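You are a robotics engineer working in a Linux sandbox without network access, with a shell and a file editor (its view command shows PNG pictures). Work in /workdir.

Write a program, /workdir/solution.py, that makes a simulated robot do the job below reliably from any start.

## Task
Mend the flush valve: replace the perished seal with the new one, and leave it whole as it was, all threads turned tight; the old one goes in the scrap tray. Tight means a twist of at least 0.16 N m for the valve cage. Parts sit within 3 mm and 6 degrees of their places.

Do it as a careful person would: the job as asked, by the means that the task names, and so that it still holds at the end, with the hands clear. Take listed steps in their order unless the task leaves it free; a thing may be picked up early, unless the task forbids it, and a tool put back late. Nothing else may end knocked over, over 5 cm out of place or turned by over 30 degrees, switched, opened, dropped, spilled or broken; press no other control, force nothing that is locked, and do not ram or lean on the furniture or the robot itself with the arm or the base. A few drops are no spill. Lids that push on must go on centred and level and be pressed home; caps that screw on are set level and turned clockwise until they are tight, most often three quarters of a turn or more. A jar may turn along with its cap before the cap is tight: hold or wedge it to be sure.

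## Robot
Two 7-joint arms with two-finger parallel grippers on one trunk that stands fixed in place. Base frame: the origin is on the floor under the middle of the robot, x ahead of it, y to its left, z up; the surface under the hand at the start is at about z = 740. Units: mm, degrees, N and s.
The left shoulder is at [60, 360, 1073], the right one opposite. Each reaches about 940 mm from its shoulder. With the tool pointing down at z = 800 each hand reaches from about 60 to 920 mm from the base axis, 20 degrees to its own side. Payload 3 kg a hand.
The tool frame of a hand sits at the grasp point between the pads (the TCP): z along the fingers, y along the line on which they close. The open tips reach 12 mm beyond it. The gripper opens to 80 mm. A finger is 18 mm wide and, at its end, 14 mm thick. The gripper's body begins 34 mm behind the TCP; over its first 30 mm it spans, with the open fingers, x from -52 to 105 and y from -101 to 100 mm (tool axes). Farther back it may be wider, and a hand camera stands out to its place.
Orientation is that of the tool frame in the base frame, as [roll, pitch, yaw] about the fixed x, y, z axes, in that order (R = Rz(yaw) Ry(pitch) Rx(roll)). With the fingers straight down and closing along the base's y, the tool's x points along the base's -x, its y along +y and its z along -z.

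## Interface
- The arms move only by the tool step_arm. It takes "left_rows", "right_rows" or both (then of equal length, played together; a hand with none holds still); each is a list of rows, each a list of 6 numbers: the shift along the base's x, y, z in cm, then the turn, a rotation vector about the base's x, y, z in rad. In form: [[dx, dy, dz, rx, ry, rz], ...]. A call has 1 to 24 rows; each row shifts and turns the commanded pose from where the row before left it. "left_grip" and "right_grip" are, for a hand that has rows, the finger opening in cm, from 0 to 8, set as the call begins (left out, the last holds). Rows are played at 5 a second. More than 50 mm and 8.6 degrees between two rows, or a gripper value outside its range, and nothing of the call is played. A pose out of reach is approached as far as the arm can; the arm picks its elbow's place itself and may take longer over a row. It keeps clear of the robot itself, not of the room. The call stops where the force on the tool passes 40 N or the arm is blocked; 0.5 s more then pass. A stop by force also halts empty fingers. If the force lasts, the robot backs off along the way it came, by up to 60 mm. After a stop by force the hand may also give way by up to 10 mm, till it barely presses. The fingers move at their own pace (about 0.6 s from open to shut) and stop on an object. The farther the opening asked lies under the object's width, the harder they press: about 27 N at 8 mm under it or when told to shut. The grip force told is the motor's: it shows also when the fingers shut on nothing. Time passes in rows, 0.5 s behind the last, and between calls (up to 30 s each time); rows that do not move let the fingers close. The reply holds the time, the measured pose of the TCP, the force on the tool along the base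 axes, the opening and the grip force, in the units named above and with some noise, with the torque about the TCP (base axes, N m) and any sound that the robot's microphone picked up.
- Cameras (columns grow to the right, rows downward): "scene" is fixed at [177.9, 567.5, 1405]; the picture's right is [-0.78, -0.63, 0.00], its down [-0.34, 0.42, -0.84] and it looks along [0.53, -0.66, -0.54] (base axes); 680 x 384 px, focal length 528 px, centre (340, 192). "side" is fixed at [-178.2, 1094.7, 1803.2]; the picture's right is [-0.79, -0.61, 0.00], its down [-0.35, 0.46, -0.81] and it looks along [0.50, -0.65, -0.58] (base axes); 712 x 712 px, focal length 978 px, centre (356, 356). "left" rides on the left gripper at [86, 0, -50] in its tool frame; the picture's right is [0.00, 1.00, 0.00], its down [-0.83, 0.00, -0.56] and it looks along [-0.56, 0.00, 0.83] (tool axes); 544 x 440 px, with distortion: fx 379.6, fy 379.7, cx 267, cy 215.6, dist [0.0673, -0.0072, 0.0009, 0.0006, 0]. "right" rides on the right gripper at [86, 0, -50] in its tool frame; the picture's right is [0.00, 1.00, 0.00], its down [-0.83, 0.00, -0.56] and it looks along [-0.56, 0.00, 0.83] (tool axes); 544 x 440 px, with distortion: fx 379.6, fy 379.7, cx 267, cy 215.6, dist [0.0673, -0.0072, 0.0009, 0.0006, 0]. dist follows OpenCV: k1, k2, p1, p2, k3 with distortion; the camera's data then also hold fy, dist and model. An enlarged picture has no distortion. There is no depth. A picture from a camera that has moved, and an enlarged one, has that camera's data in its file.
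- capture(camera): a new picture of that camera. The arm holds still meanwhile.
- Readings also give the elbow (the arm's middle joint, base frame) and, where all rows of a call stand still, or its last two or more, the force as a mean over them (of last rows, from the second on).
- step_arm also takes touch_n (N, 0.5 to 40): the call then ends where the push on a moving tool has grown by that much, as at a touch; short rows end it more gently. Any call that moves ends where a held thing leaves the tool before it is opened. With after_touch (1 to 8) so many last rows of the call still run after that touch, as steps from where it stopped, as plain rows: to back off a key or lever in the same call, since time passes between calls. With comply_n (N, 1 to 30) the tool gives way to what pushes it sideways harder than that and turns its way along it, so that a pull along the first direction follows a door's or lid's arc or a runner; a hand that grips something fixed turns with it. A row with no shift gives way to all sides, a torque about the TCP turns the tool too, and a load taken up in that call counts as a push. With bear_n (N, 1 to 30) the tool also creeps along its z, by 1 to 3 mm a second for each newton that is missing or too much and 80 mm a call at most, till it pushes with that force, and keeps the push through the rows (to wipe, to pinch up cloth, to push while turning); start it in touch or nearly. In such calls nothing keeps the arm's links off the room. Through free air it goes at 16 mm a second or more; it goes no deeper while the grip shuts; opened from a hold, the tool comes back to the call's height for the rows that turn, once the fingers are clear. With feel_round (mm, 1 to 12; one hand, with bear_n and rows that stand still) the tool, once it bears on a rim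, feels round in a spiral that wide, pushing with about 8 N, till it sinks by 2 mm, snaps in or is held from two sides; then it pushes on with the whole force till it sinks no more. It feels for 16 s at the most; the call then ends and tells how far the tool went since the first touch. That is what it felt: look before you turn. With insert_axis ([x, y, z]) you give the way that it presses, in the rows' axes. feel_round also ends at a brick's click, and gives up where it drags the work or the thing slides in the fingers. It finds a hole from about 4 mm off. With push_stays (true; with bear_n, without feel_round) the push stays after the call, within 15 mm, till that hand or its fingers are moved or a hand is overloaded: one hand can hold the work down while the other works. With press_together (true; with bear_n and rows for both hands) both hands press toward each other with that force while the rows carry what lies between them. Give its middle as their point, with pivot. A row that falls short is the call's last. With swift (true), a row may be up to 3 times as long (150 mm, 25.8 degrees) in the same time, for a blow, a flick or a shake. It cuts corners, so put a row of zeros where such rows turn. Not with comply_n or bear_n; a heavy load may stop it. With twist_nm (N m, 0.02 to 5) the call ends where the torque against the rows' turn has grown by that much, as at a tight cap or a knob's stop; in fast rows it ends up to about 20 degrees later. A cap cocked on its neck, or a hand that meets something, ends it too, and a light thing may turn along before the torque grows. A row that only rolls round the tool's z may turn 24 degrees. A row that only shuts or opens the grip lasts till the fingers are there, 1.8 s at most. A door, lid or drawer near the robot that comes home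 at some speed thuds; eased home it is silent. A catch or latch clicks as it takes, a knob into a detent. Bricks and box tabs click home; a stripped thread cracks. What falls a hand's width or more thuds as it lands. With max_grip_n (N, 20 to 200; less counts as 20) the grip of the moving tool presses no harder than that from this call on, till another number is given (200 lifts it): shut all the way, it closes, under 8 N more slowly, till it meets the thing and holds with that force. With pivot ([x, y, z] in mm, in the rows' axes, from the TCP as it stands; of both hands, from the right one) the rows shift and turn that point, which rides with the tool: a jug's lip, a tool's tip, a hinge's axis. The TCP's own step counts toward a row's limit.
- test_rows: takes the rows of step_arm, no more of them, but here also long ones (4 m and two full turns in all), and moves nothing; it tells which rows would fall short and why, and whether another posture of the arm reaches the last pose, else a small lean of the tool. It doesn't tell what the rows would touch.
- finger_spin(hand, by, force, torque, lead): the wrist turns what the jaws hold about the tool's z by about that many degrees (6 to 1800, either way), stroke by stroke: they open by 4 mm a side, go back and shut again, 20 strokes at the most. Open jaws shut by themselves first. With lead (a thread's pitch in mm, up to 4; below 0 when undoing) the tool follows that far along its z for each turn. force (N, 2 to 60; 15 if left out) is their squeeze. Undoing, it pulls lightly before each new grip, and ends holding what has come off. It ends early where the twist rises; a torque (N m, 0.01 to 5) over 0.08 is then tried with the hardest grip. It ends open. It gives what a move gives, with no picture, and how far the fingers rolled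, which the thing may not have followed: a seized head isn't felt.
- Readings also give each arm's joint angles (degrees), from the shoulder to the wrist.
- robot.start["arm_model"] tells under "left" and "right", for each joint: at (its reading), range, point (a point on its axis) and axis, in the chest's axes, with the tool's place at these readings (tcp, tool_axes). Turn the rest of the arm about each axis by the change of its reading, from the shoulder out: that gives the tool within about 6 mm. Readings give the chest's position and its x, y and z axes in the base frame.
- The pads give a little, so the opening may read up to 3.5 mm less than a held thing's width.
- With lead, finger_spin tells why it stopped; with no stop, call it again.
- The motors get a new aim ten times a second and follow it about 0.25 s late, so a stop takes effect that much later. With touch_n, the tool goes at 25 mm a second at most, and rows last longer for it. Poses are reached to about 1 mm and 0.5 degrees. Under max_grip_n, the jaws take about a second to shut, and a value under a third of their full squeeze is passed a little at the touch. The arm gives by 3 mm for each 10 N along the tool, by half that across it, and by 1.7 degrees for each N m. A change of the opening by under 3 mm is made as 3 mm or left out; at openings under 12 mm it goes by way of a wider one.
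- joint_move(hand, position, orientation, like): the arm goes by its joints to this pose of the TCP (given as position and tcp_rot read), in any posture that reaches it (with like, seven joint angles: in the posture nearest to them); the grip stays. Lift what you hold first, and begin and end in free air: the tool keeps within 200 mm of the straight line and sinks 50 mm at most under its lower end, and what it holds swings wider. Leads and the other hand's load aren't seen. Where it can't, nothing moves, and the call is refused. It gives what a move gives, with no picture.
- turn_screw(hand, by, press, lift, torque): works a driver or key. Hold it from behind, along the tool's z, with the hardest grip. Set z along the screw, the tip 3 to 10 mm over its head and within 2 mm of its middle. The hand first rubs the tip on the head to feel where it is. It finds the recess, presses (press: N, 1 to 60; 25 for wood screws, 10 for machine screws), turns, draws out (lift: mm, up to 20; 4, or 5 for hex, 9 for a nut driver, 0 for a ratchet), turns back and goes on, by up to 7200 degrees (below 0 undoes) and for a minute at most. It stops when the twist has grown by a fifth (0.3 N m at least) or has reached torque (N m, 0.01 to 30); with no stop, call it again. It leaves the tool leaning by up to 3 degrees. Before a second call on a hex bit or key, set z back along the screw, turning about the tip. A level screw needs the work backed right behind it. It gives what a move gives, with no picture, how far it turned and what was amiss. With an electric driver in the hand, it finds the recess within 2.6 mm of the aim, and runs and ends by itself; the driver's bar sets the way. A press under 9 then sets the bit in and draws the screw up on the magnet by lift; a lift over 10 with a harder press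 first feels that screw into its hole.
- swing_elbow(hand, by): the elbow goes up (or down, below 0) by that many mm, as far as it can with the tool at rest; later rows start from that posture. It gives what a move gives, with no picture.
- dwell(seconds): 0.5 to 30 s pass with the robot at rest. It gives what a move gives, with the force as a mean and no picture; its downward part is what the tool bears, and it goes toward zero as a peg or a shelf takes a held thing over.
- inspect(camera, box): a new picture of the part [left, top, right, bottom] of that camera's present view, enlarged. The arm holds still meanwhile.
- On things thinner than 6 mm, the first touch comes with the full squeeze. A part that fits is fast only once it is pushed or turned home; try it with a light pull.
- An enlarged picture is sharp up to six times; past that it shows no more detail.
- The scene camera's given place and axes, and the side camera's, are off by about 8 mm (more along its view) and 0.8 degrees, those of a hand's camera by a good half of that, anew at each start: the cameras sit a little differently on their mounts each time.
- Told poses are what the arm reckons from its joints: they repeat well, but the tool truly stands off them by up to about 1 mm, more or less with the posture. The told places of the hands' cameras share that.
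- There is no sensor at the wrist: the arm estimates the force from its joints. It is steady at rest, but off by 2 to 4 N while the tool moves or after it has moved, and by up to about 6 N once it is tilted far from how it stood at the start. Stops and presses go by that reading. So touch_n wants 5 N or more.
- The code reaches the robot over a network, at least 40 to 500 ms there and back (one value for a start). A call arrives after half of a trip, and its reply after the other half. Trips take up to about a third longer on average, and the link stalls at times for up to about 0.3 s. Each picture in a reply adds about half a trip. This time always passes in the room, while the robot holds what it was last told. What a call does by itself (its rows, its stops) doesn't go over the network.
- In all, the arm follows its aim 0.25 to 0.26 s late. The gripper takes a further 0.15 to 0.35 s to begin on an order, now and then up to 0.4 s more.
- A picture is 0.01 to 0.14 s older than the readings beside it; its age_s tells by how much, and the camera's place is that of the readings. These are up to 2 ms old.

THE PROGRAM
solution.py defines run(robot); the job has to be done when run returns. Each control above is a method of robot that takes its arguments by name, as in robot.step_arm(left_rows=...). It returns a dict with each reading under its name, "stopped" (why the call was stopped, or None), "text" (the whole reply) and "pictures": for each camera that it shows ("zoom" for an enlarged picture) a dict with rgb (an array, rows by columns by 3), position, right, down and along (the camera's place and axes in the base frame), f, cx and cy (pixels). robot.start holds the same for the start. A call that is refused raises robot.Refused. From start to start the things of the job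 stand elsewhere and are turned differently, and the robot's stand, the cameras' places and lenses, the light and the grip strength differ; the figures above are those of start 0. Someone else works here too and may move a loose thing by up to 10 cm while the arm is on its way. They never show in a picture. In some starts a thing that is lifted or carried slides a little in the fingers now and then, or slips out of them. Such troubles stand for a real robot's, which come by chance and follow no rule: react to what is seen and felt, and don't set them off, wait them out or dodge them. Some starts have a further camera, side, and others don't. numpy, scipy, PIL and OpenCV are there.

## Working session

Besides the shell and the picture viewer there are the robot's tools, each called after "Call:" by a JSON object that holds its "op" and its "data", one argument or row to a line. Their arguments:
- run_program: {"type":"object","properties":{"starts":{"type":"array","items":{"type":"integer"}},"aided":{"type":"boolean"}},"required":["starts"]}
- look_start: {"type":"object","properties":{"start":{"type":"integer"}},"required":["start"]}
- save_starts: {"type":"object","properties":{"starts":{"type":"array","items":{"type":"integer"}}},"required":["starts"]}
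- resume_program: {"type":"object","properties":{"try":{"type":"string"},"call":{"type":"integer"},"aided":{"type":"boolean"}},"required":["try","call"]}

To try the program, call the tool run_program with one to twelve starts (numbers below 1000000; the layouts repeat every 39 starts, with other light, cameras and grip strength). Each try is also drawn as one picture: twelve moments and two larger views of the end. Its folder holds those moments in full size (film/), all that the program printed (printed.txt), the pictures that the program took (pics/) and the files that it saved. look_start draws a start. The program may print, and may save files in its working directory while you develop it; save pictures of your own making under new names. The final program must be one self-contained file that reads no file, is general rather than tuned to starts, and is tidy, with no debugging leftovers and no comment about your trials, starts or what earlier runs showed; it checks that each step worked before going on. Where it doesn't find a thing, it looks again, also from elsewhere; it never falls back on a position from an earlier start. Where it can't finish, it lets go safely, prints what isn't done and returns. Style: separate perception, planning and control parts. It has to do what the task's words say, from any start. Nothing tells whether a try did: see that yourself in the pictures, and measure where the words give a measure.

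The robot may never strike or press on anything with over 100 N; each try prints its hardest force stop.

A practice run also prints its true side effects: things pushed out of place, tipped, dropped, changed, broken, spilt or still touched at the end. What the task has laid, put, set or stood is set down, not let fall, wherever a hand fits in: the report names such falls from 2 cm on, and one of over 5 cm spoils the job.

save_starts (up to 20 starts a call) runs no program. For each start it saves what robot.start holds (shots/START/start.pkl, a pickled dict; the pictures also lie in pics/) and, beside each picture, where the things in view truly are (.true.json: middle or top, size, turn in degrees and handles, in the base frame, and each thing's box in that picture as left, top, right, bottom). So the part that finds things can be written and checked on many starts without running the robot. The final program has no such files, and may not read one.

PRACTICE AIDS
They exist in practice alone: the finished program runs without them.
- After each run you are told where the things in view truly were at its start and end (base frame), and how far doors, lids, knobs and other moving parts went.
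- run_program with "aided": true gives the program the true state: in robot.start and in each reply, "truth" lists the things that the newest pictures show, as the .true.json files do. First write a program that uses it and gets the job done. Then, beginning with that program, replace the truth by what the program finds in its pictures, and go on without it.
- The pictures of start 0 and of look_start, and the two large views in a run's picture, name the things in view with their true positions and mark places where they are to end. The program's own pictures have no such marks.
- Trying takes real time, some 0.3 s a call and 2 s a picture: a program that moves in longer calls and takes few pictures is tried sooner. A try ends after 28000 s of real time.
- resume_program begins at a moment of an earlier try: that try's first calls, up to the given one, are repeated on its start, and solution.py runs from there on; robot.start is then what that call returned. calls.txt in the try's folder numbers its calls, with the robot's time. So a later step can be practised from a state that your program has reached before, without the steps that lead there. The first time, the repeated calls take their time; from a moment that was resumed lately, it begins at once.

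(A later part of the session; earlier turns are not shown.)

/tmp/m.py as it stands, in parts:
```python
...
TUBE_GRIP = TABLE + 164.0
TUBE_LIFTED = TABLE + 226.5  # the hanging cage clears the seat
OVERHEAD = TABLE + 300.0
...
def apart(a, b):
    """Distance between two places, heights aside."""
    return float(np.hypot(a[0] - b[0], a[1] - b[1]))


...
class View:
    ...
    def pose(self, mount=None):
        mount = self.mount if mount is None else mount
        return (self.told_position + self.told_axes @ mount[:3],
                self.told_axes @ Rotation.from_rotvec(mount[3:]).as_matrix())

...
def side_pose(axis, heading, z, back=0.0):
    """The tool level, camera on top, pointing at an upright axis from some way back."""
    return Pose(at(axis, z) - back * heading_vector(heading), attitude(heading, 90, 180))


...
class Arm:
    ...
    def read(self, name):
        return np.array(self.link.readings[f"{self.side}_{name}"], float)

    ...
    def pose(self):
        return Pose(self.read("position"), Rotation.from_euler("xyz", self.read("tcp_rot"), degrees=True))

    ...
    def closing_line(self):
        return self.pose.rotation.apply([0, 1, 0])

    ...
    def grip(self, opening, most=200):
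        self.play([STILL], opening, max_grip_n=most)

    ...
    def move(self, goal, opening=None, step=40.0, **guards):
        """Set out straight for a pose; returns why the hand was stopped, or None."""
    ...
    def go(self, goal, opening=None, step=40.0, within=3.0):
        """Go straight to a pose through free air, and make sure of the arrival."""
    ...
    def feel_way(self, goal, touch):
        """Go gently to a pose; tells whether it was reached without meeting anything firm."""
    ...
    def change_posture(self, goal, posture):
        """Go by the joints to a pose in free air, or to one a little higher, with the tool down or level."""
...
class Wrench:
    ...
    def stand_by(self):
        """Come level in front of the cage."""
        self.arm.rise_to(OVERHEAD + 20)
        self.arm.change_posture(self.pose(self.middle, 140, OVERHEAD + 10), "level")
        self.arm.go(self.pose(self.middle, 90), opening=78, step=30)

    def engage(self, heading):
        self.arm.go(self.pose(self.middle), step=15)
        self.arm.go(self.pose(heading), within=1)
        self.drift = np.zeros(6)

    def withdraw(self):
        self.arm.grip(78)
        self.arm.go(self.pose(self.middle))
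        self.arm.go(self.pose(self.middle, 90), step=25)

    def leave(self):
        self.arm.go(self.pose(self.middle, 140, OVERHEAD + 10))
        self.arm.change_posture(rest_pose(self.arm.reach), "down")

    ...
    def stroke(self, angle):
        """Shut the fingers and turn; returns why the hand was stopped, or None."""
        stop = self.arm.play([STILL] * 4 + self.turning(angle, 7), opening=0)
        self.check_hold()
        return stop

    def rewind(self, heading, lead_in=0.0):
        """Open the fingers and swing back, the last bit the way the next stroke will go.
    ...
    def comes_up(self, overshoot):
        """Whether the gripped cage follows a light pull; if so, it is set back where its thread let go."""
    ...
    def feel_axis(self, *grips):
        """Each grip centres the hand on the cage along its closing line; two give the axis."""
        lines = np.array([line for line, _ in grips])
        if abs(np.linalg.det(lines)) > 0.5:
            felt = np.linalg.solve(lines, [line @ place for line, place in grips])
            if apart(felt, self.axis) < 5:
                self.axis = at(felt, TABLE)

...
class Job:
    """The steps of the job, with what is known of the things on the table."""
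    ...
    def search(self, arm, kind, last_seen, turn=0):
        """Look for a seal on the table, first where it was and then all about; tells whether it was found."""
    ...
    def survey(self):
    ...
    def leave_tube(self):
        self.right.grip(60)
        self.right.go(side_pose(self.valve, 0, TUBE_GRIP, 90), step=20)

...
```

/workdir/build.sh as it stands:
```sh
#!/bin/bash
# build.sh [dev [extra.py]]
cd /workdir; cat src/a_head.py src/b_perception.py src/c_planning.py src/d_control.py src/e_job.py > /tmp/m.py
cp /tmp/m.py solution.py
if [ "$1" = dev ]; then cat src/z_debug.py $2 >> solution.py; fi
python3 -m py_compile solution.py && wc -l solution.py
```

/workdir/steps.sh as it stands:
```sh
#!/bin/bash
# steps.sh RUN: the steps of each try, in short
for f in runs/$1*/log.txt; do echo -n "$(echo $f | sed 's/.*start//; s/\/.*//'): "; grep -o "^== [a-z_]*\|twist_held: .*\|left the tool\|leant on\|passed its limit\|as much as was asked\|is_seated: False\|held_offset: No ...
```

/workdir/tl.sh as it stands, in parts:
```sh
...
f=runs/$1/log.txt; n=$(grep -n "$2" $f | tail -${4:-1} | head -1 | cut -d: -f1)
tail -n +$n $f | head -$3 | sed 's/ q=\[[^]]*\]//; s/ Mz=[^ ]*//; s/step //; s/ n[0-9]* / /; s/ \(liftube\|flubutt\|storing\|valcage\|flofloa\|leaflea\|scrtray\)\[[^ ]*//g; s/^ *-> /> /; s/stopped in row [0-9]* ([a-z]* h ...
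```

Call:
{"op": "run_program", "data": {
  "starts": [273,274,275,276,277,278],
  "aided": true
}}

```text
start 273: the program ran to its end; ended at 500 s after 245 calls; force stops 0; side effects: none; picture: runs/035_start273/film.png
truly, at the start (base frame, mm): new seal middle [538.0, 46.0, 744.0], turned 26.0 degrees; lift tube middle [710.0, -20.0, 856.0], turned -90.0 degrees; stop ring middle [710.0, -20.0, 874.0], turned -90.0 degrees; flush button middle [710.0, -20.0, 916.0], turned -90.0 degrees; valve cage middle [710.0, -20.0, 819.0], turned -90.0 degrees; perished seal middle [710.0, -20.0, 800.0], turned -90.0 degrees; scrap tray top [685.0, -290.0, 744.0], turned -90.0 degrees; scrap tray middle [685.0, -290.0, 752.0], turned -90.0 degrees
truly, at the end (base frame, mm): new seal middle [710.0, -20.0, 800.0], turned 17.0 degrees; lift tube middle [710.0, -20.0, 856.0], turned -89.0 degrees; stop ring middle [710.0, -20.0, 874.0], turned -98.0 degrees; flush button middle [710.0, -19.0, 916.0], turned -89.0 degrees; valve cage middle [710.0, -20.0, 819.0], turned -97.0 degrees; perished seal middle [688.0, -292.0, 748.0], turned -105.0 degrees; scrap tray top [686.0, -290.0, 744.0], turned -90.0 degrees; scrap tray middle [686.0, -290.0, 752.0], turned -90.0 degrees
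truly, parts that move: tool box lid turns from 0 (shut) to 105 (open) degrees: -0 at the start, -0 to -0 on the way, -0 at the end
The valve is mended.

start 274: the program ran to its end; ended at 401 s after 214 calls; force stops 0; side effects: none; picture: runs/035_start274/film.png
truly, at the start (base frame, mm): new seal middle [717.0, 305.0, 744.0], turned -76.0 degrees; lift tube middle [660.0, 130.0, 856.0], turned -90.0 degrees; stop ring middle [660.0, 130.0, 874.0], turned -90.0 degrees; flush button middle [660.0, 130.0, 916.0], turned -90.0 degrees; valve cage middle [660.0, 130.0, 819.0], turned -90.0 degrees; perished seal middle [660.0, 130.0, 800.0], turned -90.0 degrees; scrap tray top [635.0, -140.0, 744.0], turned -90.0 degrees; scrap tray middle [635.0, -140.0, 752.0], turned -90.0 degrees
truly, at the end (base frame, mm): new seal middle [660.0, 130.0, 800.0], turned -89.0 degrees; lift tube middle [660.0, 130.0, 856.0], turned -89.0 degrees; stop ring middle [660.0, 130.0, 874.0], turned -87.0 degrees; flush button middle [660.0, 130.0, 916.0], turned -90.0 degrees; valve cage middle [660.0, 130.0, 819.0], turned -90.0 degrees; perished seal middle [639.0, -141.0, 748.0], turned -100.0 degrees; scrap tray top [635.0, -140.0, 744.0], turned -90.0 degrees; scrap tray middle [635.0, -140.0, 752.0], turned -90.0 degrees
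truly, parts that move: tool box lid turns from 0 (shut) to 105 (open) degrees: -0 at the start, -0 to -0 on the way, -0 at the end
The valve is mended.

start 275: the program ran to its end; ended at 544 s after 282 calls; force stops 0; side effects: none; picture: runs/035_start275/film.png
truly, at the start (base frame, mm): new seal middle [658.0, 185.0, 744.0], turned -56.0 degrees; lift tube middle [710.0, 30.0, 856.0], turned -90.0 degrees; stop ring middle [710.0, 30.0, 874.0], turned -90.0 degrees; flush button middle [710.0, 30.0, 916.0], turned -90.0 degrees; valve cage middle [710.0, 30.0, 819.0], turned -90.0 degrees; perished seal middle [710.0, 30.0, 800.0], turned -90.0 degrees; scrap tray top [685.0, -240.0, 744.0], turned -90.0 degrees; scrap tray middle [685.0, -240.0, 752.0], turned -90.0 degrees
truly, at the end (base frame, mm): new seal middle [710.0, 30.0, 800.0], turned -66.0 degrees; lift tube middle [710.0, 30.0, 856.0], turned -88.0 degrees; stop ring middle [710.0, 30.0, 874.0], turned -61.0 degrees; flush button middle [710.0, 29.0, 916.0], turned -85.0 degrees; valve cage middle [710.0, 30.0, 819.0], turned -57.0 degrees; perished seal middle [654.0, 23.0, 744.0], turned -64.0 degrees; scrap tray top [685.0, -240.0, 744.0], turned -90.0 degrees; scrap tray middle [685.0, -240.0, 752.0], turned -90.0 degrees; leaflet middle [968.0, 116.0, 873.0], turned -91.0 degrees
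Stopped: neither hand finds a way to the old seal.
Not done: lay the old seal in the scrap tray.

start 276: the program ran to its end; ended at 313 s after 162 calls; force stops 0; side effects: none; picture: runs/035_start276/film.png
truly, at the start (base frame, mm): new seal middle [600.0, 275.0, 744.0], turned 3.0 degrees; lift tube middle [610.0, 30.0, 856.0], turned -90.0 degrees; stop ring middle [610.0, 30.0, 874.0], turned -90.0 degrees; flush button middle [610.0, 30.0, 916.0], turned -90.0 degrees; valve cage middle [610.0, 30.0, 819.0], turned -90.0 degrees; perished seal middle [610.0, 30.0, 800.0], turned -90.0 degrees; scrap tray top [585.0, -240.0, 744.0], turned -90.0 degrees; scrap tray middle [585.0, -240.0, 752.0], turned -90.0 degrees
truly, at the end (base frame, mm): new seal middle [600.0, 275.0, 744.0], turned 3.0 degrees; lift tube middle [610.0, 30.0, 856.0], turned -93.0 degrees; float middle [609.0, 30.0, 828.0], turned -90.0 degrees; stop ring middle [611.0, 31.0, 880.0], turned 163.0 degrees; flush button middle [610.0, 30.0, 916.0], turned -98.0 degrees; valve cage middle [610.0, 30.0, 825.0], turned 152.0 degrees; perished seal middle [610.0, 30.0, 800.0], turned -90.0 degrees; scrap tray top [585.0, -240.0, 744.0], turned -90.0 degrees; leaflet middle [891.0, 38.0, 873.0], turned -76.0 degrees
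Stopped: the stack does not lift off.
Not done: take the old seal out; put the new seal in; lay the old seal in the scrap tray; put the valve together, tight.

start 277: the program ran to its end; ended at 440 s after 242 calls; force stops 0; side effects: none; picture: runs/035_start277/film.png
truly, at the start (base frame, mm): new seal middle [589.0, 236.0, 744.0], turned -155.0 degrees; lift tube middle [660.0, 130.0, 856.0], turned -90.0 degrees; stop ring middle [660.0, 130.0, 874.0], turned -90.0 degrees; flush button middle [660.0, 130.0, 916.0], turned -90.0 degrees; valve cage middle [660.0, 130.0, 819.0], turned -90.0 degrees; perished seal middle [660.0, 130.0, 800.0], turned -90.0 degrees; scrap tray top [635.0, -140.0, 744.0], turned -90.0 degrees; scrap tray middle [635.0, -140.0, 752.0], turned -90.0 degrees
truly, at the end (base frame, mm): new seal middle [660.0, 130.0, 800.0], turned -166.0 degrees; lift tube middle [660.0, 130.0, 856.0], turned -90.0 degrees; stop ring middle [660.0, 130.0, 874.0], turned -79.0 degrees; flush button middle [660.0, 130.0, 916.0], turned -88.0 degrees; valve cage middle [660.0, 130.0, 819.0], turned -85.0 degrees; perished seal middle [636.0, -141.0, 748.0], turned -116.0 degrees; scrap tray top [635.0, -140.0, 744.0], turned -90.0 degrees; scrap tray middle [635.0, -140.0, 752.0], turned -90.0 degrees
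truly, parts that move: tool box lid turns from 0 (shut) to 105 (open) degrees: -0 at the start, -0 to -0 on the way, -0 at the end
The valve is mended.

start 278: the program ran to its end; ended at 421 s after 212 calls; force stops 0; side effects: none; picture: runs/035_start278/film.png
truly, at the start (base frame, mm): new seal middle [769.0, 204.0, 744.0], turned -35.0 degrees; lift tube middle [760.0, -20.0, 856.0], turned -90.0 degrees; stop ring middle [760.0, -20.0, 874.0], turned -90.0 degrees; flush button middle [760.0, -20.0, 916.0], turned -90.0 degrees; valve cage middle [760.0, -20.0, 819.0], turned -90.0 degrees; perished seal middle [760.0, -20.0, 800.0], turned -90.0 degrees; scrap tray top [735.0, -290.0, 744.0], turned -90.0 degrees; scrap tray middle [735.0, -290.0, 752.0], turned -90.0 degrees
truly, at the end (base frame, mm): new seal middle [760.0, -20.0, 800.0], turned -37.0 degrees; lift tube middle [760.0, -21.0, 856.0], turned -90.0 degrees; stop ring middle [760.0, -20.0, 874.0], turned -89.0 degrees; flush button middle [760.0, -21.0, 916.0], turned -92.0 degrees; valve cage middle [760.0, -20.0, 819.0], turned -95.0 degrees; perished seal middle [734.0, -291.0, 748.0], turned -120.0 degrees; scrap tray top [735.0, -290.0, 744.0], turned -90.0 degrees; scrap tray middle [735.0, -290.0, 752.0], turned -90.0 degrees
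truly, parts that move: tool box lid turns from 0 (shut) to 105 (open) degrees: -0 at the start, -0 to -0 on the way, -0 at the end
The valve is mended.
```

```bash
cd /workdir; ./steps.sh 035; f=runs/035_start276/log.txt; n=$(grep -n "comes_up: True" $f | head -1 | cut -d: -f1); tail -n +$((n-5)) $f | head -75 | sed 's/ q=\[[^]]*\]//; s/step //; s/ \(flubutt\|flofloa\|leaflea\|scrtray\|newseal\|perseal\|storing\)\[[^ ]*//g; s/stopped in row [0-9]* ([a-z]* hand): //; s/the force on the tool changed by as much as was asked[^[]*\(liftube\|valcage\|$\)/TOUCH \1/' | cut -c1-190
```

```text
273: A T T unscrew_cage lift_stack B C R sl[-0.57 -0. 0.82]  tw0.83 scrap_old_seal find_tray pick_seal sa L find_tray 
274: A T B C R sl[ 0.27 -0. 0.02]  tw0.46 tw0.72 D 
275: A T T unscrew_cage lift_stack T B C R sl[ 1.47 -0. -0.61]  tw0.29 tw0.48 tw0.85 scrap_old_seal find_tray pick_seal sa sa search search pass_seal pick_seal sa search search 
276: A T T unscrew_cage lift_stack T T unscrew_cage lift_stack T T 
277: A T T unscrew_cage lift_stack B C R sl[-0. -0. -1.61]  tw0.85 D 
278: A T B L L fetch sa L lower_on_seat R sl[ 0.48 -0. -0.08]  tw0.31 tw0.42 D 
[59] 129.3 l n10 g72.0 p=[609.8,30.5,849.4] h=93.6 tl=89.9 F=[-6.4,-1.1,5.6] Mz=0.34 w=72.0/0.0  valcage[610,30,825]y71t0
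[60] 132.6 l n11 g0.0 p=[609.9,31.2,850.7] h=140.7 tl=89.8 F=[-3.7,-2.6,5.2] Mz=0.36 w=54.5/35.8  valcage[610,30,826]y118t0
[61] 134.0 l n3 p=[610.1,31.1,854.0] h=140.6 tl=89.8 F=[-4.0,-1.1,4.1] Mz=0.29 w=54.5/35.9  valcage[611,30,829]y118t0
[62] 135.9 l n6 p=[609.8,31.2,854.7] h=113.1 tl=90.1 F=[-4.1,-1.4,4.9] Mz=0.33 w=54.5/35.9  valcage[610,30,830]y90t0
[63] 137.1 l n2 p=[609.7,30.9,849.9] h=113.2 tl=90.1 F=[-6.8,-0.2,4.9] Mz=0.46 w=54.5/36.3  valcage[610,30,825]y91t0
   -> comes_up: True
[64] 138.4 l n1 g78.0 p=[610.1,30.9,850.1] h=113.3 tl=90.1 F=[-6.8,-0.6,5.7] Mz=0.63 w=78.4/0.0  
[65] 139.3 l n1 p=[609.3,30.6,848.0] h=114.1 tl=90.0 F=[-6.3,-0.6,7.3] Mz=0.49 w=78.4/0.1  
[66] 140.8 l n4 p=[573.7,111.6,848.2] h=114.2 tl=89.9 F=[-6.4,-2.7,5.7] Mz=0.61 w=78.4/0.0  
[67] 142.7 l n6 p=[552.9,158.9,1050.1] h=113.9 tl=89.8 F=[-4.5,-2.5,5.6] Mz=0.43 w=78.4/0.1  
[68] 146.4 join l n0 p=[470.1,519.9,1090.4] h=-20.1 tl=0.2 F=[0.8,-3.8,0.9] Mz=0.04 w=78.4/0.1  
== lift_stack (call 68, t=146.4)
[69] 149.4 l n10 g80.0 p=[613.0,213.6,1011.1] h=-90.9 tl=28.0 F=[-2.0,-0.6,2.3] Mz=-0.19 w=78.4/0.1  
[71] 150.7 capt l n0 p=[612.9,213.8,1011.0] h=-90.7 tl=28.0 F=[-2.5,-1.2,2.4] Mz=-0.22 w=78.4/0.1 
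   -> fit_ring: F[610.17  30.27 879.34]lean0.0e0.29
   -> locate_stop_ring: [610.17  30.27 879.34]
[72] 154.4 r n9 p=[370.8,-190.3,1100.1] h=14.9 tl=10.0 F=[-0.6,1.0,1.2] Mz=0.02 w=80.0/0.1  
[74] 155.6 capt r n0 p=[370.8,-190.4,1100.1] h=14.9 tl=10.0 F=[-0.5,0.9,1.1] Mz=0.02 w=80.0/0.1  
   -> plan_park: ([ 470.26 -159.53  740.  ],-15.00)
[75] 159.8 join r n0 p=[481.3,30.6,1049.9] h=179.8 tl=90.0 F=[0.2,-2.3,2.0] Mz=0.33 w=80.0/0.1  
[76] 161.8 r n6 g60.0 p=[520.2,30.5,904.3] h=-179.9 tl=90.0 F=[0.3,-2.0,1.5] Mz=0.27 w=60.0/0.1  
[78] 163.0 capt r n0 p=[520.1,30.4,904.3] h=-179.8 tl=90.0 F=[0.3,-1.9,1.2] Mz=0.27 w=60.0/0.0  
   -> fit_ring: F[613.4   32.34 877.59]lean0.0e0.31
   -> fit_ring: F[608.51  31.43 884.5 ]lean0.0e0.11
   -> calibrate: [0.69 2.8  5.24][ 0.03  0.06 -0.16] [610.89  30.53 879.65]x2
[79] 166.5 r n7 p=[609.5,30.7,904.0] h=-179.9 tl=90.0 F=[-0.4,-2.2,1.8] Mz=0.23 w=60.0/0.1  
[80] 167.8 r n1 g0.0 p=[609.5,30.7,903.9] h=-179.6 tl=90.0 F=[-0.4,-1.9,2.0] Mz=0.22 w=23.9/35.3  liftube[610,30,857]y-90t0
[81] 170.1 r n16 p=[609.1,30.7,924.4] h=179.6 tl=90.0 F=[1.0,-1.7,-0.7] Mz=0.23 w=23.9/36.2 TOUCH liftube[610,30,877]y-91t0 valcage[610,30,825]y87t0
[82] 171.4 r n11 p=[609.0,30.8,924.1] h=179.7 tl=90.0 F=[0.7,-1.8,-0.9] Mz=0.17 w=23.7/36.0 TOUCH liftube[610,30,877]y-92t0 valcage[610,30,825]y98t0
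[83] 173.3 r n6 p=[609.6,30.5,904.6] h=-179.3 tl=90.0 F=[-0.5,-1.9,2.9] Mz=0.21 w=23.7/36.3  liftube[611,30,857]y-91t0
[84] 174.6 r n1 g60.0 p=[609.6,30.5,904.7] h=-179.3 tl=90.0 F=[-0.6,-2.0,3.5] Mz=0.22 w=59.8/0.0  liftube[611,30,856]y-91t0
[85] 176.4 r n5 p=[520.5,31.1,904.0] h=179.9 tl=90.0 F=[0.1,-0.9,1.5] Mz=0.14 w=59.8/0.1  
[86] 178.1 r n4 g80.0 p=[479.8,29.9,1050.6] h=179.9 tl=89.9 F=[0.1,-2.1,2.6] Mz=0.14 w=79.8/0.0  
[87] 181.4 join r n0 p=[469.4,-519.8,1090.0] h=20.2 tl=0.2 F=[-0.9,0.7,1.3] Mz=-0.03 w=79.8/0.1  
   -> lift_stack: False
== unscrew_cage (call 87, t=181.4)
[88] 182.4 l n2 p=[612.6,214.0,1059.8] h=-90.7 tl=28.0 F=[-1.5,-2.4,0.6] Mz=-0.19 w=78.4/0.0  
[89] 186.5 join l n0 p=[552.8,158.4,1050.0] h=113.9 tl=90.0 F=[-5.3,-1.3,7.6] Mz=0.37 w=78.4/0.0  
[90] 188.6 l n7 g78.0 p=[572.9,112.5,847.2] h=114.2 tl=90.2 F=[-5.0,-2.9,6.9] Mz=0.51 w=78.4/0.0  
[91] 190.5 l n6 p=[610.1,29.9,848.5] h=114.2 tl=89.8 F=[-7.1,-3.8,6.2] Mz=0.69 w=78.4/0.1  
[92] 191.8 l n3 p=[610.4,31.8,848.6] h=93.9 tl=89.8 F=[-5.0,-1.8,6.6] Mz=0.44 w=78.4/0.0  
[93] 192.7 l n1 p=[609.4,29.3,847.2] h=94.0 tl=90.1 F=[-5.4,-0.8,4.1] Mz=0.45 w=78.4/0.2  
[94] 193.6 l n1 p=[610.3,30.9,848.3] h=94.0 tl=90.0 F=[-4.8,-1.1,4.5] Mz=0.37 w=78.4/0.0  
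[95] 195.5 l n1 g0.0 p=[610.6,31.3,847.9] h=94.3 tl=90.0 F=[-5.6,-0.5,3.7] Mz=0.34 w=54.7/36.3  valcage[610,30,825]y98t1
[96] 198.4 l n11 g0.0 p=[610.3,31.3,848.8] h=141.3 tl=89.9 F=[-6.1,-1.1,6.5] Mz=0.45 w=54.7/36.0  valcage[611,30,826]y146t1
[97] 199.7 l n3 p=[610.7,31.5,852.5] h=141.0 tl=90.0 F=[-4.5,-2.2,5.8] Mz=0.32 w=54.7/35.6  valcage[611,30,830]y145t1
[98] 201.0 l n2 p=[610.2,31.4,848.5] h=141.0 tl=90.0 F=[-4.9,-2.0,7.1] Mz=0.53 w=54.7/35.8  valcage[611,30,826]y146t1
   -> comes_up: True
[99] 202.3 l n1 g78.0 p=[610.3,31.4,848.5] h=141.0 tl=90.0 F=[-4.8,-2.1,7.6] Mz=0.54 w=77.7/0.0  valcage[610,30,825]y146t0
[100] 203.9 l n4 p=[610.5,30.7,847.9] h=114.1 tl=90.1 F=[-4.8,-2.8,5.5] Mz=0.54 w=77.7/0.1  
[101] 205.5 l n4 p=[573.8,113.8,848.1] h=114.4 tl=90.0 F=[-6.4,-3.1,5.7] Mz=0.8 w=77.7/0.0  
[102] 207.4 l n6 p=[553.8,157.8,1049.8] h=114.1 tl=89.6 F=[-6.1,-1.9,6.3] Mz=0.52 w=77.7/0.0  
[103] 211.2 join l n0 p=[470.1,519.9,1089.9] h=-19.9 tl=0.1 F=[1.3,-1.7,1.0] Mz=-0.2 w=77.7/0.0  
== lift_stack (call 103, t=211.2)
[104] 214.0 l n10 g80.0 p=[612.7,213.2,1012.1] h=-91.3 tl=27.8 F=[-3.4,-0.3,2.0] Mz=-0.05 w=77.7/0.0  
[106] 215.2 capt l n0 p=[612.4,213.9,1012.1] h=-91.0 tl=27.8 F=[-2.8,0.0,1.7] Mz=0.05 w=77.7/0.1  
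   -> fit_ring: F[610.36  30.22 879.54]lean0.0e0.32
   -> locate_stop_ring: [610.36  30.22 879.54]
[107] 218.8 r n9 p=[371.5,-189.3,1100.0] h=14.8 tl=10.1 F=[0.7,1.3,1.3] Mz=0.13 w=79.8/0.1  
[109] 220.1 capt r n0 p=[371.5,-189.3,1100.0] h=14.8 tl=10.1 F=[0.7,1.2,1.3] Mz=0.13 w=79.8/0.0  
   -> plan_park: ([ 470.26 -159.53  740.  ],-15.00)
[110] 224.1 join r n0 p=[480.6,29.9,1050.1] h=-179.8 tl=90.1 F=[0.1,-2.8,1.3] Mz=0.29 w=79.8/0.1  
[111] 226.1 r n6 g60.0 p=[520.5,30.8,904.3] h=-179.9 tl=89.9 F=[-0.1,-2.5,1.5] Mz=0.33 w=59.8/0.0  
[113] 227.3 capt r n0 p=[520.4,30.6,904.5] h=-179.9 tl=89.8 F=[-0.1,-2.6,1.5] Mz=0.33 w=59.8/0.0  
   -> fit_ring: F[615.45  33.38 875.49]lean0.0e0.35
   -> fit_ring: F[611.09  29.92 879.37]lean0.0e0.11
   -> calibrate: [0.2  2.4  5.12][-0.01  0.11 -0.19] [610.92  30.21 879.81]x2
[114] 230.7 r n7 p=[610.0,31.8,903.8] h=179.7 tl=90.0 F=[-0.8,-3.0,2.0] Mz=0.29 w=59.8/0.0  
[115] 231.7 r n1 p=[610.0,30.1,903.5] h=179.7 tl=90.0 F=[-0.2,-2.6,2.2] Mz=0.29 w=59.8/0.0  
[116] 232.6 r n1 p=[610.9,30.9,904.7] h=-179.8 tl=90.0 F=[0.2,-3.0,2.1] Mz=0.32 w=59.8/0.0  
[117] 233.5 r n1 p=[610.8,30.9,903.6] h=-179.7 tl=90.0 F=[0.8,-2.8,3.2] Mz=0.18 w=59.8/0.1  
[118] 235.2 r n1 g0.0 p=[610.8,30.8,903.7] h=-179.8 tl=90.0 F=[0.6,-3.1,3.5] Mz=0.15 w=23.7/36.7  liftube[611,30,857]y-90t0
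[119] 237.5 r n16 p=[610.0,30.6,924.0] h=-179.7 tl=90.0 F=[0.3,-2.5,0.4] Mz=0.26 w=23.7/35.8 TOUCH liftube[610,30,877]y-90t0
[120] 238.9 r n11 p=[609.9,30.2,924.1] h=-179.7 tl=90.0 F=[-0.9,-2.1,-0.6] Mz=0.34 w=23.7/36.5 TOUCH valcage[610,30,825]y147t0
[121] 240.8 r n6 p=[610.9,31.0,904.0] h=-179.8 tl=89.9 F=[-2.0,-2.6,1.4] Mz=0.18 w=23.7/36.0  liftube[611,31,857]y-90t0
```

```bash
cd /workdir && cat > pulls.py <<'E'
import re,glob,sys
for f in sorted(sum((glob.glob(f'/workdir/runs/{r}*/log.txt') for r in sys.argv[1:]),[])):
    L=open(f).read().split('\n')
    for i,l in enumerate(L):
        if 'comes_up: True' in l:
            seq=[]
            for m in L[max(i-4,0):i+2]:
                p=re.search(r' n(\d+).* p=\[([^\]]*)\]',m); c=re.search(r'valcage\[([^\]]*)\]y(-?\d+)',m)
                if p and p.group(1)!='10': seq.append(f"{p.group(2).split(',')[2]}"+(f"/{c.group(1).split(',')[2]}" if c else ''))
            res=''
            for m in L[i+1:]:
                if m.startswith(('== remove','== unscrew','== fetch')): break
                if 'as much as was asked' in m and ' r n' in m:
                    res+=' T'+re.search(r'p=\[[^\]]*,([\d.]+)\]',m).group(1)
            print(f.split('/')[-2][:3]+f.split('start')[1].split('/')[0].rjust(4),' '.join(seq),res)
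E
python3 pulls.py 035 034 023 022 021 020 | awk '{print}' | cut -c1-110
```

```text
020 107 848.8/825 853.4/830 849.2/825 849.2/825 
020 111 849.2/826 853.0/830 848.5/825 848.8 
020  62 849.4/825 853.0/829 849.5/825 849.5 
020  85 849.3/825 853.8/830 849.7/825 849.8 
020  91 849.3/825 852.9/829 849.4/825 849.3 
020  96 849.5/825 853.1/829 849.6/825 849.6 
020  99 849.6/825 854.1/830 850.1/825 849.9 
021 107 848.9/825 853.2/829 848.8/825 848.8 
021 111 848.6/825 853.1/830 849.2/826 849.0/825 
021 123 849.1/826 852.9/830 849.0/826 849.1/825 
021  62 849.5/826 853.5/830 849.5/825 849.7/825 
021  85 849.0/825 853.6/830 850.1/825 849.0/825 
021  96 849.8/825 853.5/829 850.1/825 850.0/825 
022 161 849.4/825 853.3/829 849.6/825 849.6/825 
022 163 849.8/825 853.2/829 849.6/825 849.6 
022 165 848.8/825 852.9/829 849.1/825 849.1/825 
022 168 848.7/825 853.1/830 849.0/825 849.2/825 
022 169 849.7/825 853.1/829 849.8/825 849.7/825 
022 174 850.1/825 853.6/829 850.0/825 849.9/825 
022 177 849.2/825 852.8/829 849.2/825 849.2 
022 179 849.8/825 853.8/829 849.9/825 849.9 
022 180 848.7/825 853.2/829 849.4/826 849.5/825 
022 185 849.2/826 853.5/830 849.2/826 849.4/825  T924.1
022 189 848.9/825 853.3/829 849.3/825 849.3 
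022 190 848.7/825 853.0/830 848.9/825 849.1 
023 198 850.0/826 854.0/830 849.9/826 850.0/825 
023 199 849.3/825 853.3/829 849.3/825 849.2 
023 205 848.6/825 852.9/829 848.8/825 848.9 
023 207 849.1/825 853.2/829 849.4/825 849.3 
023 209 849.1/825 853.4/829 849.4/825 849.4/825 
023 211 848.7/825 852.4/829 848.8/825 848.8 
023 212 849.6/825 854.0/830 850.4/826 849.6/825 
023 214 849.2/826 853.1/830 849.1/826 849.3/825 
023 216 848.7/825 852.9/829 849.0/825 849.0 
023 218 849.4/825 853.7/830 849.8/826 850.0/825 
023 218 848.1 849.5/826 852.6/830 849.1/826 849.1/825 
023 225 849.0/825 852.5/829 849.2/825 849.3/825 
023 226 849.7/825 853.2/829 849.7/825 849.7 
034 241 848.9/825 852.8/829 849.1/826 849.3/825 
034 246 849.6/826 853.4/830 850.2/826 850.1/825 
034 254 849.0/825 852.7/829 848.9/825 848.9 
034 256 848.4/825 853.1/830 848.8/825 848.8 
034 257 849.4/825 853.4/829 849.2/825 849.2 
034 258 848.9/825 853.2/829 849.2/825 849.2 
034 262 848.7/825 852.9/830 848.7/825 848.8 
034 266 849.4/825 853.3/829 849.6/825 849.6/825 
034 269 849.2/825 853.6/829 849.4/825 849.4 
034 270 849.9/825 853.5/829 850.0/825 850.0/825 
034 271 849.0/825 852.5/829 849.1/825 849.1/825 
034 272 850.0/825 853.8/829 849.8/825 849.8 
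035 273 849.3/826 852.7/829 853.2/830 848.7/825 849.2  T924.4 T924.9
035 273 848.4 849.3/826 852.9/829 850.0/826 849.1/825 
035 274 849.1/825 853.6/830 853.3/829 849.1/825 849.3  T924.6
035 275 848.8/825 852.8/829 852.6/829 848.8/825 848.8/825  T924.5 T924.5
035 275 847.4 848.6/826 852.4/830 849.1/827 848.1/825  T925.1
035 276 850.7/826 854.0/829 854.7/830 849.9/825 850.1  T924.4 T924.1
035 276 847.9/825 848.8/826 852.5/830 848.5/826 848.5/825  T924.0 T924.1
035 276 848.3 848.3/825 853.0/830 849.6/825 849.2  T924.3 T925.1
035 277 849.0/825 853.3/829 852.8/828 849.3/825 849.3  T924.4 T924.6
035 277 847.4 848.8/826 852.3/830 849.3/827 848.1/825 
035 278 849.9/826 853.7/830 853.5/830 849.7/826 849.8/825  T924.4
```

```bash
cd /workdir && cat > exp/stick.py <<'E'


VARIANTS = {(710, -20): (93, 0, 1), (660, 130): (99, 0, 1), (710, 30): (105, 0, 1), (610, 30): (132, 0, 1),
            (760, -20): (139, 0, 1), (760, -70): (146, 0, 1), (760, 80): (145, 27, 1), (610, 80): (145, 27, 1),
            (660, 30): (122, 4, 1), (710, 80): (94, 0, 0), (660, 80): (139, 0, 0), (810, 130): (117, 0, 3)}


def dev_run(robot):
    job = Job(robot); job.survey()
    yaw, back, pulls = VARIANTS[min(VARIANTS, key=lambda k: apart(k, job.valve))]
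    w, arm = job.wrench, job.left
    w.stand_by(); w.engage(w.clockwise_end); arm.grip(0)
    first, turned, total = (arm.closing_line[:2], arm.pose.position[:2]), 0.0, yaw + 450
    for count in range(1, 20):
        before = arm.pose.rotation
        last = total - turned <= 47.5
        w.stroke(min(47, total - turned))
        turned += np.degrees((arm.pose.rotation * before.inv()).magnitude())
        if count == 1: w.feel_axis(first, (arm.closing_line[:2], arm.pose.position[:2]))
        if last: break
        w.rewind(w.clockwise_end)
    free = [w.comes_up(back) for _ in range(pulls)]
    w.withdraw(); w.leave()
    r = job.right
    r.change_posture(side_pose(job.valve, 0, OVERHEAD + 10, 130), "level")
    r.go(side_pose(job.valve, 0, TUBE_GRIP, 90), opening=60, step=30)
    r.go(side_pose((job.valve + w.axis) / 2, 0, TUBE_GRIP), step=15, within=0.8)
    r.grip(0); home = r.pose; out = []
    for touch in (12, 12, 20, 30):
        stop = r.move(side_pose(home.position, 0, TUBE_LIFTED), step=4, touch_n=touch)
        out.append((touch, round(r.pose.position[2])))
        if not stop: break
    print("VARIANT", (yaw, back, pulls), free, out)
    r.feel_way(home, touch=8); job.leave_tube()
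E
./build.sh dev exp/stick.py
```

```text
1598 solution.py
```

Call:
{"op": "run_program", "data": {
  "starts": [273,274,275,276,278,241,254,256,266,270,272,246],
  "aided": true
}}

```text
start 273: the program ran to its end; ended at 159 s after 67 calls; force stops 0; side effects: none; picture: runs/036_start273/film.png
truly, at the start (base frame, mm): new seal middle [538.0, 46.0, 744.0], turned 26.0 degrees; lift tube middle [710.0, -20.0, 856.0], turned -90.0 degrees; stop ring middle [710.0, -20.0, 874.0], turned -90.0 degrees; flush button middle [710.0, -20.0, 916.0], turned -90.0 degrees; valve cage middle [710.0, -20.0, 819.0], turned -90.0 degrees; perished seal middle [710.0, -20.0, 800.0], turned -90.0 degrees; scrap tray top [685.0, -290.0, 744.0], turned -90.0 degrees; scrap tray middle [685.0, -290.0, 752.0], turned -90.0 degrees
truly, at the end (base frame, mm): new seal middle [538.0, 46.0, 744.0], turned 26.0 degrees; lift tube middle [710.0, -20.0, 856.0], turned -90.0 degrees; stop ring middle [710.0, -19.0, 880.0], turned 84.0 degrees; flush button middle [710.0, -19.0, 916.0], turned -91.0 degrees; valve cage middle [710.0, -20.0, 825.0], turned 90.0 degrees; perished seal middle [710.0, -20.0, 800.0], turned -90.0 degrees; scrap tray top [685.0, -290.0, 744.0], turned -90.0 degrees; scrap tray middle [685.0, -290.0, 752.0], turned -90.0 degrees; leaflet middle [1039.0, 16.0, 873.0], turned -91.0 degrees
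VARIANT (93, 0, 1) [np.True_] [(12, 966)]

start 274: the program ran to its end; ended at 144 s after 66 calls; force stops 0; side effects: none; picture: runs/036_start274/film.png
truly, at the start (base frame, mm): new seal middle [717.0, 305.0, 744.0], turned -76.0 degrees; lift tube middle [660.0, 130.0, 856.0], turned -90.0 degrees; stop ring middle [660.0, 130.0, 874.0], turned -90.0 degrees; flush button middle [660.0, 130.0, 916.0], turned -90.0 degrees; valve cage middle [660.0, 130.0, 819.0], turned -90.0 degrees; perished seal middle [660.0, 130.0, 800.0], turned -90.0 degrees; scrap tray top [635.0, -140.0, 744.0], turned -90.0 degrees; scrap tray middle [635.0, -140.0, 752.0], turned -90.0 degrees
truly, at the end (base frame, mm): new seal middle [717.0, 305.0, 744.0], turned -76.0 degrees; lift tube middle [660.0, 130.0, 856.0], turned -90.0 degrees; stop ring middle [660.0, 130.0, 880.0], turned 102.0 degrees; flush button middle [660.0, 130.0, 916.0], turned -91.0 degrees; valve cage middle [660.0, 130.0, 825.0], turned 100.0 degrees; perished seal middle [660.0, 130.0, 800.0], turned -90.0 degrees; scrap tray top [635.0, -140.0, 744.0], turned -90.0 degrees; scrap tray middle [635.0, -140.0, 752.0], turned -90.0 degrees; leaflet middle [928.0, 267.0, 873.0], turned -91.0 degrees
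VARIANT (99, 0, 1) [np.True_] [(12, 966)]

start 275: the program ran to its end; ended at 153 s after 66 calls; force stops 0; side effects: none; picture: runs/036_start275/film.png
truly, at the start (base frame, mm): new seal middle [658.0, 185.0, 744.0], turned -56.0 degrees; lift tube middle [710.0, 30.0, 856.0], turned -90.0 degrees; stop ring middle [710.0, 30.0, 874.0], turned -90.0 degrees; flush button middle [710.0, 30.0, 916.0], turned -90.0 degrees; valve cage middle [710.0, 30.0, 819.0], turned -90.0 degrees; perished seal middle [710.0, 30.0, 800.0], turned -90.0 degrees; scrap tray top [685.0, -240.0, 744.0], turned -90.0 degrees; scrap tray middle [685.0, -240.0, 752.0], turned -90.0 degrees
truly, at the end (base frame, mm): new seal middle [658.0, 185.0, 744.0], turned -56.0 degrees; lift tube middle [710.0, 30.0, 856.0], turned -90.0 degrees; stop ring middle [710.0, 30.0, 880.0], turned 106.0 degrees; flush button middle [710.0, 30.0, 916.0], turned -90.0 degrees; valve cage middle [710.0, 30.0, 825.0], turned 105.0 degrees; perished seal middle [710.0, 30.0, 800.0], turned -90.0 degrees; scrap tray top [685.0, -240.0, 744.0], turned -90.0 degrees; scrap tray middle [685.0, -240.0, 752.0], turned -90.0 degrees; leaflet middle [968.0, 116.0, 873.0], turned -91.0 degrees
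VARIANT (105, 0, 1) [np.True_] [(12, 967)]

start 276: the program ran to its end; ended at 163 s after 70 calls; force stops 0; side effects: none; picture: runs/036_start276/film.png
truly, at the start (base frame, mm): new seal middle [600.0, 275.0, 744.0], turned 3.0 degrees; lift tube middle [610.0, 30.0, 856.0], turned -90.0 degrees; stop ring middle [610.0, 30.0, 874.0], turned -90.0 degrees; flush button middle [610.0, 30.0, 916.0], turned -90.0 degrees; valve cage middle [610.0, 30.0, 819.0], turned -90.0 degrees; perished seal middle [610.0, 30.0, 800.0], turned -90.0 degrees; scrap tray top [585.0, -240.0, 744.0], turned -90.0 degrees; scrap tray middle [585.0, -240.0, 752.0], turned -90.0 degrees
truly, at the end (base frame, mm): new seal middle [600.0, 275.0, 744.0], turned 3.0 degrees; lift tube middle [610.0, 30.0, 856.0], turned -90.0 degrees; stop ring middle [610.0, 30.0, 880.0], turned 133.0 degrees; flush button middle [610.0, 29.0, 916.0], turned -90.0 degrees; valve cage middle [610.0, 30.0, 825.0], turned 132.0 degrees; perished seal middle [610.0, 30.0, 800.0], turned -90.0 degrees; scrap tray top [585.0, -240.0, 744.0], turned -90.0 degrees; scrap tray middle [585.0, -240.0, 752.0], turned -90.0 degrees; leaflet middle [891.0, 38.0, 873.0], turned -76.0 degrees
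VARIANT (132, 0, 1) [np.True_] [(12, 966)]

start 278: the program ran to its end; ended at 158 s after 68 calls; force stops 0; side effects: none; picture: runs/036_start278/film.png
truly, at the start (base frame, mm): new seal middle [769.0, 204.0, 744.0], turned -35.0 degrees; lift tube middle [760.0, -20.0, 856.0], turned -90.0 degrees; stop ring middle [760.0, -20.0, 874.0], turned -90.0 degrees; flush button middle [760.0, -20.0, 916.0], turned -90.0 degrees; valve cage middle [760.0, -20.0, 819.0], turned -90.0 degrees; perished seal middle [760.0, -20.0, 800.0], turned -90.0 degrees; scrap tray top [735.0, -290.0, 744.0], turned -90.0 degrees; scrap tray middle [735.0, -290.0, 752.0], turned -90.0 degrees
truly, at the end (base frame, mm): new seal middle [769.0, 204.0, 744.0], turned -35.0 degrees; lift tube middle [760.0, -20.0, 856.0], turned -90.0 degrees; stop ring middle [760.0, -20.0, 880.0], turned 148.0 degrees; flush button middle [760.0, -20.0, 916.0], turned -90.0 degrees; valve cage middle [760.0, -20.0, 825.0], turned 147.0 degrees; perished seal middle [760.0, -20.0, 800.0], turned -90.0 degrees; scrap tray top [735.0, -290.0, 744.0], turned -90.0 degrees; scrap tray middle [735.0, -290.0, 752.0], turned -90.0 degrees; leaflet middle [1027.0, 105.0, 873.0], turned -103.0 degrees
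VARIANT (139, 0, 1) [np.True_] [(12, 966)]

start 241: the program ran to its end; ended at 165 s after 69 calls; force stops 0; side effects: none; picture: runs/036_start241/film.png
truly, at the start (base frame, mm): new seal middle [770.0, 97.0, 744.0], turned 94.0 degrees; lift tube middle [760.0, -70.0, 856.0], turned -90.0 degrees; stop ring middle [760.0, -70.0, 874.0], turned -90.0 degrees; flush button middle [760.0, -70.0, 916.0], turned -90.0 degrees; valve cage middle [760.0, -70.0, 819.0], turned -90.0 degrees; perished seal middle [760.0, -70.0, 800.0], turned -90.0 degrees; scrap tray top [735.0, -340.0, 744.0], turned -90.0 degrees
truly, at the end (base frame, mm): new seal middle [770.0, 97.0, 744.0], turned 94.0 degrees; lift tube middle [759.0, -70.0, 856.0], turned -90.0 degrees; stop ring middle [760.0, -70.0, 880.0], turned 146.0 degrees; flush button middle [759.0, -69.0, 916.0], turned -90.0 degrees; valve cage middle [760.0, -70.0, 825.0], turned 146.0 degrees; perished seal middle [760.0, -70.0, 800.0], turned -90.0 degrees; scrap tray top [735.0, -340.0, 744.0], turned -90.0 degrees; scrap tray middle [735.0, -340.0, 752.0], turned -90.0 degrees; leaflet middle [1047.0, -20.0, 873.0], turned -87.0 degrees
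VARIANT (146, 0, 1) [np.True_] [(12, 968)]

start 254: the program ran to its end; ended at 164 s after 69 calls; force stops 0; side effects: none; picture: runs/036_start254/film.png
truly, at the start (base frame, mm): new seal middle [762.0, 287.0, 744.0], turned 173.0 degrees; lift tube middle [760.0, 80.0, 856.0], turned -90.0 degrees; stop ring middle [760.0, 80.0, 874.0], turned -90.0 degrees; flush button middle [760.0, 80.0, 916.0], turned -90.0 degrees; valve cage middle [760.0, 80.0, 819.0], turned -90.0 degrees; perished seal middle [760.0, 80.0, 800.0], turned -90.0 degrees; scrap tray top [735.0, -190.0, 744.0], turned -90.0 degrees; scrap tray middle [735.0, -190.0, 752.0], turned -90.0 degrees
truly, at the end (base frame, mm): new seal middle [762.0, 287.0, 744.0], turned 173.0 degrees; lift tube middle [760.0, 80.0, 856.0], turned -90.0 degrees; stop ring middle [760.0, 79.0, 880.0], turned 117.0 degrees; flush button middle [760.0, 80.0, 916.0], turned -91.0 degrees; valve cage middle [760.0, 80.0, 825.0], turned 116.0 degrees; perished seal middle [760.0, 80.0, 800.0], turned -90.0 degrees; scrap tray top [735.0, -190.0, 744.0], turned -90.0 degrees; scrap tray middle [735.0, -190.0, 752.0], turned -90.0 degrees; leaflet middle [996.0, 167.0, 873.0], turned -76.0 degrees
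VARIANT (145, 27, 1) [np.True_] [(12, 925), (12, 967)]

start 256: the program ran to its end; ended at 154 s after 70 calls; force stops 0; side effects: none; picture: runs/036_start256/film.png
truly, at the start (base frame, mm): new seal middle [627.0, 336.0, 744.0], turned 69.0 degrees; lift tube middle [610.0, 80.0, 856.0], turned -90.0 degrees; stop ring middle [610.0, 80.0, 874.0], turned -90.0 degrees; flush button middle [610.0, 80.0, 916.0], turned -90.0 degrees; valve cage middle [610.0, 80.0, 819.0], turned -90.0 degrees; perished seal middle [610.0, 80.0, 800.0], turned -90.0 degrees; scrap tray top [585.0, -190.0, 744.0], turned -90.0 degrees; scrap tray middle [585.0, -190.0, 752.0], turned -90.0 degrees
truly, at the end (base frame, mm): new seal middle [627.0, 336.0, 744.0], turned 69.0 degrees; lift tube middle [610.0, 81.0, 856.0], turned -91.0 degrees; stop ring middle [610.0, 81.0, 880.0], turned 115.0 degrees; flush button middle [610.0, 80.0, 916.0], turned -91.0 degrees; valve cage middle [610.0, 80.0, 825.0], turned 119.0 degrees; perished seal middle [610.0, 80.0, 800.0], turned -90.0 degrees; scrap tray top [585.0, -190.0, 744.0], turned -90.0 degrees; scrap tray middle [585.0, -190.0, 752.0], turned -90.0 degrees; leaflet middle [912.0, 237.0, 873.0], turned -84.0 degrees
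VARIANT (145, 27, 1) [np.True_] [(12, 925), (12, 967)]

start 266: the program ran to its end; ended at 154 s after 71 calls; force stops 0; side effects: none; picture: runs/036_start266/film.png
truly, at the start (base frame, mm): new seal middle [662.0, 195.0, 744.0], turned -67.0 degrees; lift tube middle [660.0, 30.0, 856.0], turned -90.0 degrees; stop ring middle [660.0, 30.0, 874.0], turned -90.0 degrees; flush button middle [660.0, 30.0, 916.0], turned -90.0 degrees; valve cage middle [660.0, 30.0, 819.0], turned -90.0 degrees; perished seal middle [660.0, 30.0, 800.0], turned -90.0 degrees; scrap tray top [635.0, -240.0, 744.0], turned -90.0 degrees; scrap tray middle [635.0, -240.0, 752.0], turned -90.0 degrees
truly, at the end (base frame, mm): new seal middle [662.0, 195.0, 744.0], turned -67.0 degrees; lift tube middle [660.0, 29.0, 856.0], turned -92.0 degrees; stop ring middle [660.0, 30.0, 880.0], turned 124.0 degrees; flush button middle [660.0, 29.0, 916.0], turned -89.0 degrees; valve cage middle [660.0, 30.0, 825.0], turned 117.0 degrees; perished seal middle [660.0, 30.0, 800.0], turned -90.0 degrees; scrap tray top [635.0, -240.0, 744.0], turned -90.0 degrees; leaflet middle [864.0, 41.0, 873.0], turned -92.0 degrees; scrap tray middle [635.0, -240.0, 752.0], turned -90.0 degrees
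VARIANT (122, 4, 1) [np.True_] [(12, 967)]

start 270: the program ran to its end; ended at 156 s after 63 calls; force stops 0; side effects: none; picture: runs/036_start270/film.png
truly, at the start (base frame, mm): new seal middle [626.0, 224.0, 744.0], turned -102.0 degrees; lift tube middle [710.0, 80.0, 856.0], turned -90.0 degrees; stop ring middle [710.0, 80.0, 874.0], turned -90.0 degrees; flush button middle [710.0, 80.0, 916.0], turned -90.0 degrees; valve cage middle [710.0, 80.0, 819.0], turned -90.0 degrees; perished seal middle [710.0, 80.0, 800.0], turned -90.0 degrees; scrap tray top [685.0, -190.0, 744.0], turned -90.0 degrees
truly, at the end (base frame, mm): new seal middle [626.0, 224.0, 744.0], turned -102.0 degrees; lift tube middle [710.0, 80.0, 856.0], turned -90.0 degrees; stop ring middle [710.0, 80.0, 880.0], turned 94.0 degrees; flush button middle [710.0, 79.0, 916.0], turned -90.0 degrees; valve cage middle [710.0, 80.0, 825.0], turned 93.0 degrees; perished seal middle [710.0, 80.0, 800.0], turned -90.0 degrees; scrap tray top [685.0, -190.0, 744.0], turned -90.0 degrees; leaflet middle [912.0, 172.0, 873.0], turned -86.0 degrees; scrap tray middle [685.0, -190.0, 752.0], turned -90.0 degrees
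VARIANT (94, 0, 0) [] [(12, 966)]

start 272: the program ran to its end; ended at 155 s after 65 calls; force stops 0; side effects: none; picture: runs/036_start272/film.png
truly, at the start (base frame, mm): new seal middle [646.0, 271.0, 744.0], turned -93.0 degrees; lift tube middle [660.0, 80.0, 856.0], turned -90.0 degrees; stop ring middle [660.0, 80.0, 874.0], turned -90.0 degrees; flush button middle [660.0, 80.0, 916.0], turned -90.0 degrees; valve cage middle [660.0, 80.0, 819.0], turned -90.0 degrees; perished seal middle [660.0, 80.0, 800.0], turned -90.0 degrees; scrap tray top [635.0, -190.0, 744.0], turned -90.0 degrees; scrap tray middle [635.0, -190.0, 752.0], turned -90.0 degrees
truly, at the end (base frame, mm): new seal middle [646.0, 271.0, 744.0], turned -93.0 degrees; lift tube middle [660.0, 79.0, 856.0], turned -90.0 degrees; stop ring middle [660.0, 80.0, 880.0], turned 136.0 degrees; flush button middle [660.0, 79.0, 916.0], turned -91.0 degrees; valve cage middle [660.0, 80.0, 825.0], turned 135.0 degrees; perished seal middle [660.0, 80.0, 800.0], turned -90.0 degrees; scrap tray top [635.0, -190.0, 744.0], turned -90.0 degrees; scrap tray middle [635.0, -190.0, 752.0], turned -90.0 degrees; leaflet middle [916.0, 199.0, 873.0], turned -78.0 degrees
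VARIANT (139, 0, 0) [] [(12, 967)]

start 246: the program ran to its end; ended at 156 s after 70 calls; force stops 0; side effects: none; picture: runs/036_start246/film.png
truly, at the start (base frame, mm): new seal middle [818.0, 306.0, 744.0], turned 74.0 degrees; lift tube middle [810.0, 130.0, 856.0], turned -90.0 degrees; stop ring middle [810.0, 130.0, 874.0], turned -90.0 degrees; flush button middle [810.0, 130.0, 916.0], turned -90.0 degrees; valve cage middle [810.0, 130.0, 819.0], turned -90.0 degrees; perished seal middle [810.0, 130.0, 800.0], turned -90.0 degrees; scrap tray top [785.0, -140.0, 744.0], turned -90.0 degrees; scrap tray middle [785.0, -140.0, 752.0], turned -90.0 degrees
truly, at the end (base frame, mm): new seal middle [818.0, 306.0, 744.0], turned 74.0 degrees; lift tube middle [811.0, 130.0, 856.0], turned -90.0 degrees; stop ring middle [810.0, 130.0, 880.0], turned 119.0 degrees; flush button middle [811.0, 131.0, 916.0], turned -90.0 degrees; valve cage middle [810.0, 130.0, 825.0], turned 119.0 degrees; perished seal middle [810.0, 130.0, 800.0], turned -90.0 degrees; scrap tray top [785.0, -140.0, 744.0], turned -90.0 degrees; leaflet middle [1021.0, 110.0, 873.0], turned -89.0 degrees; scrap tray middle [785.0, -140.0, 752.0], turned -90.0 degrees
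VARIANT (117, 0, 3) [np.True_, np.True_, np.True_] [(12, 967)]
```

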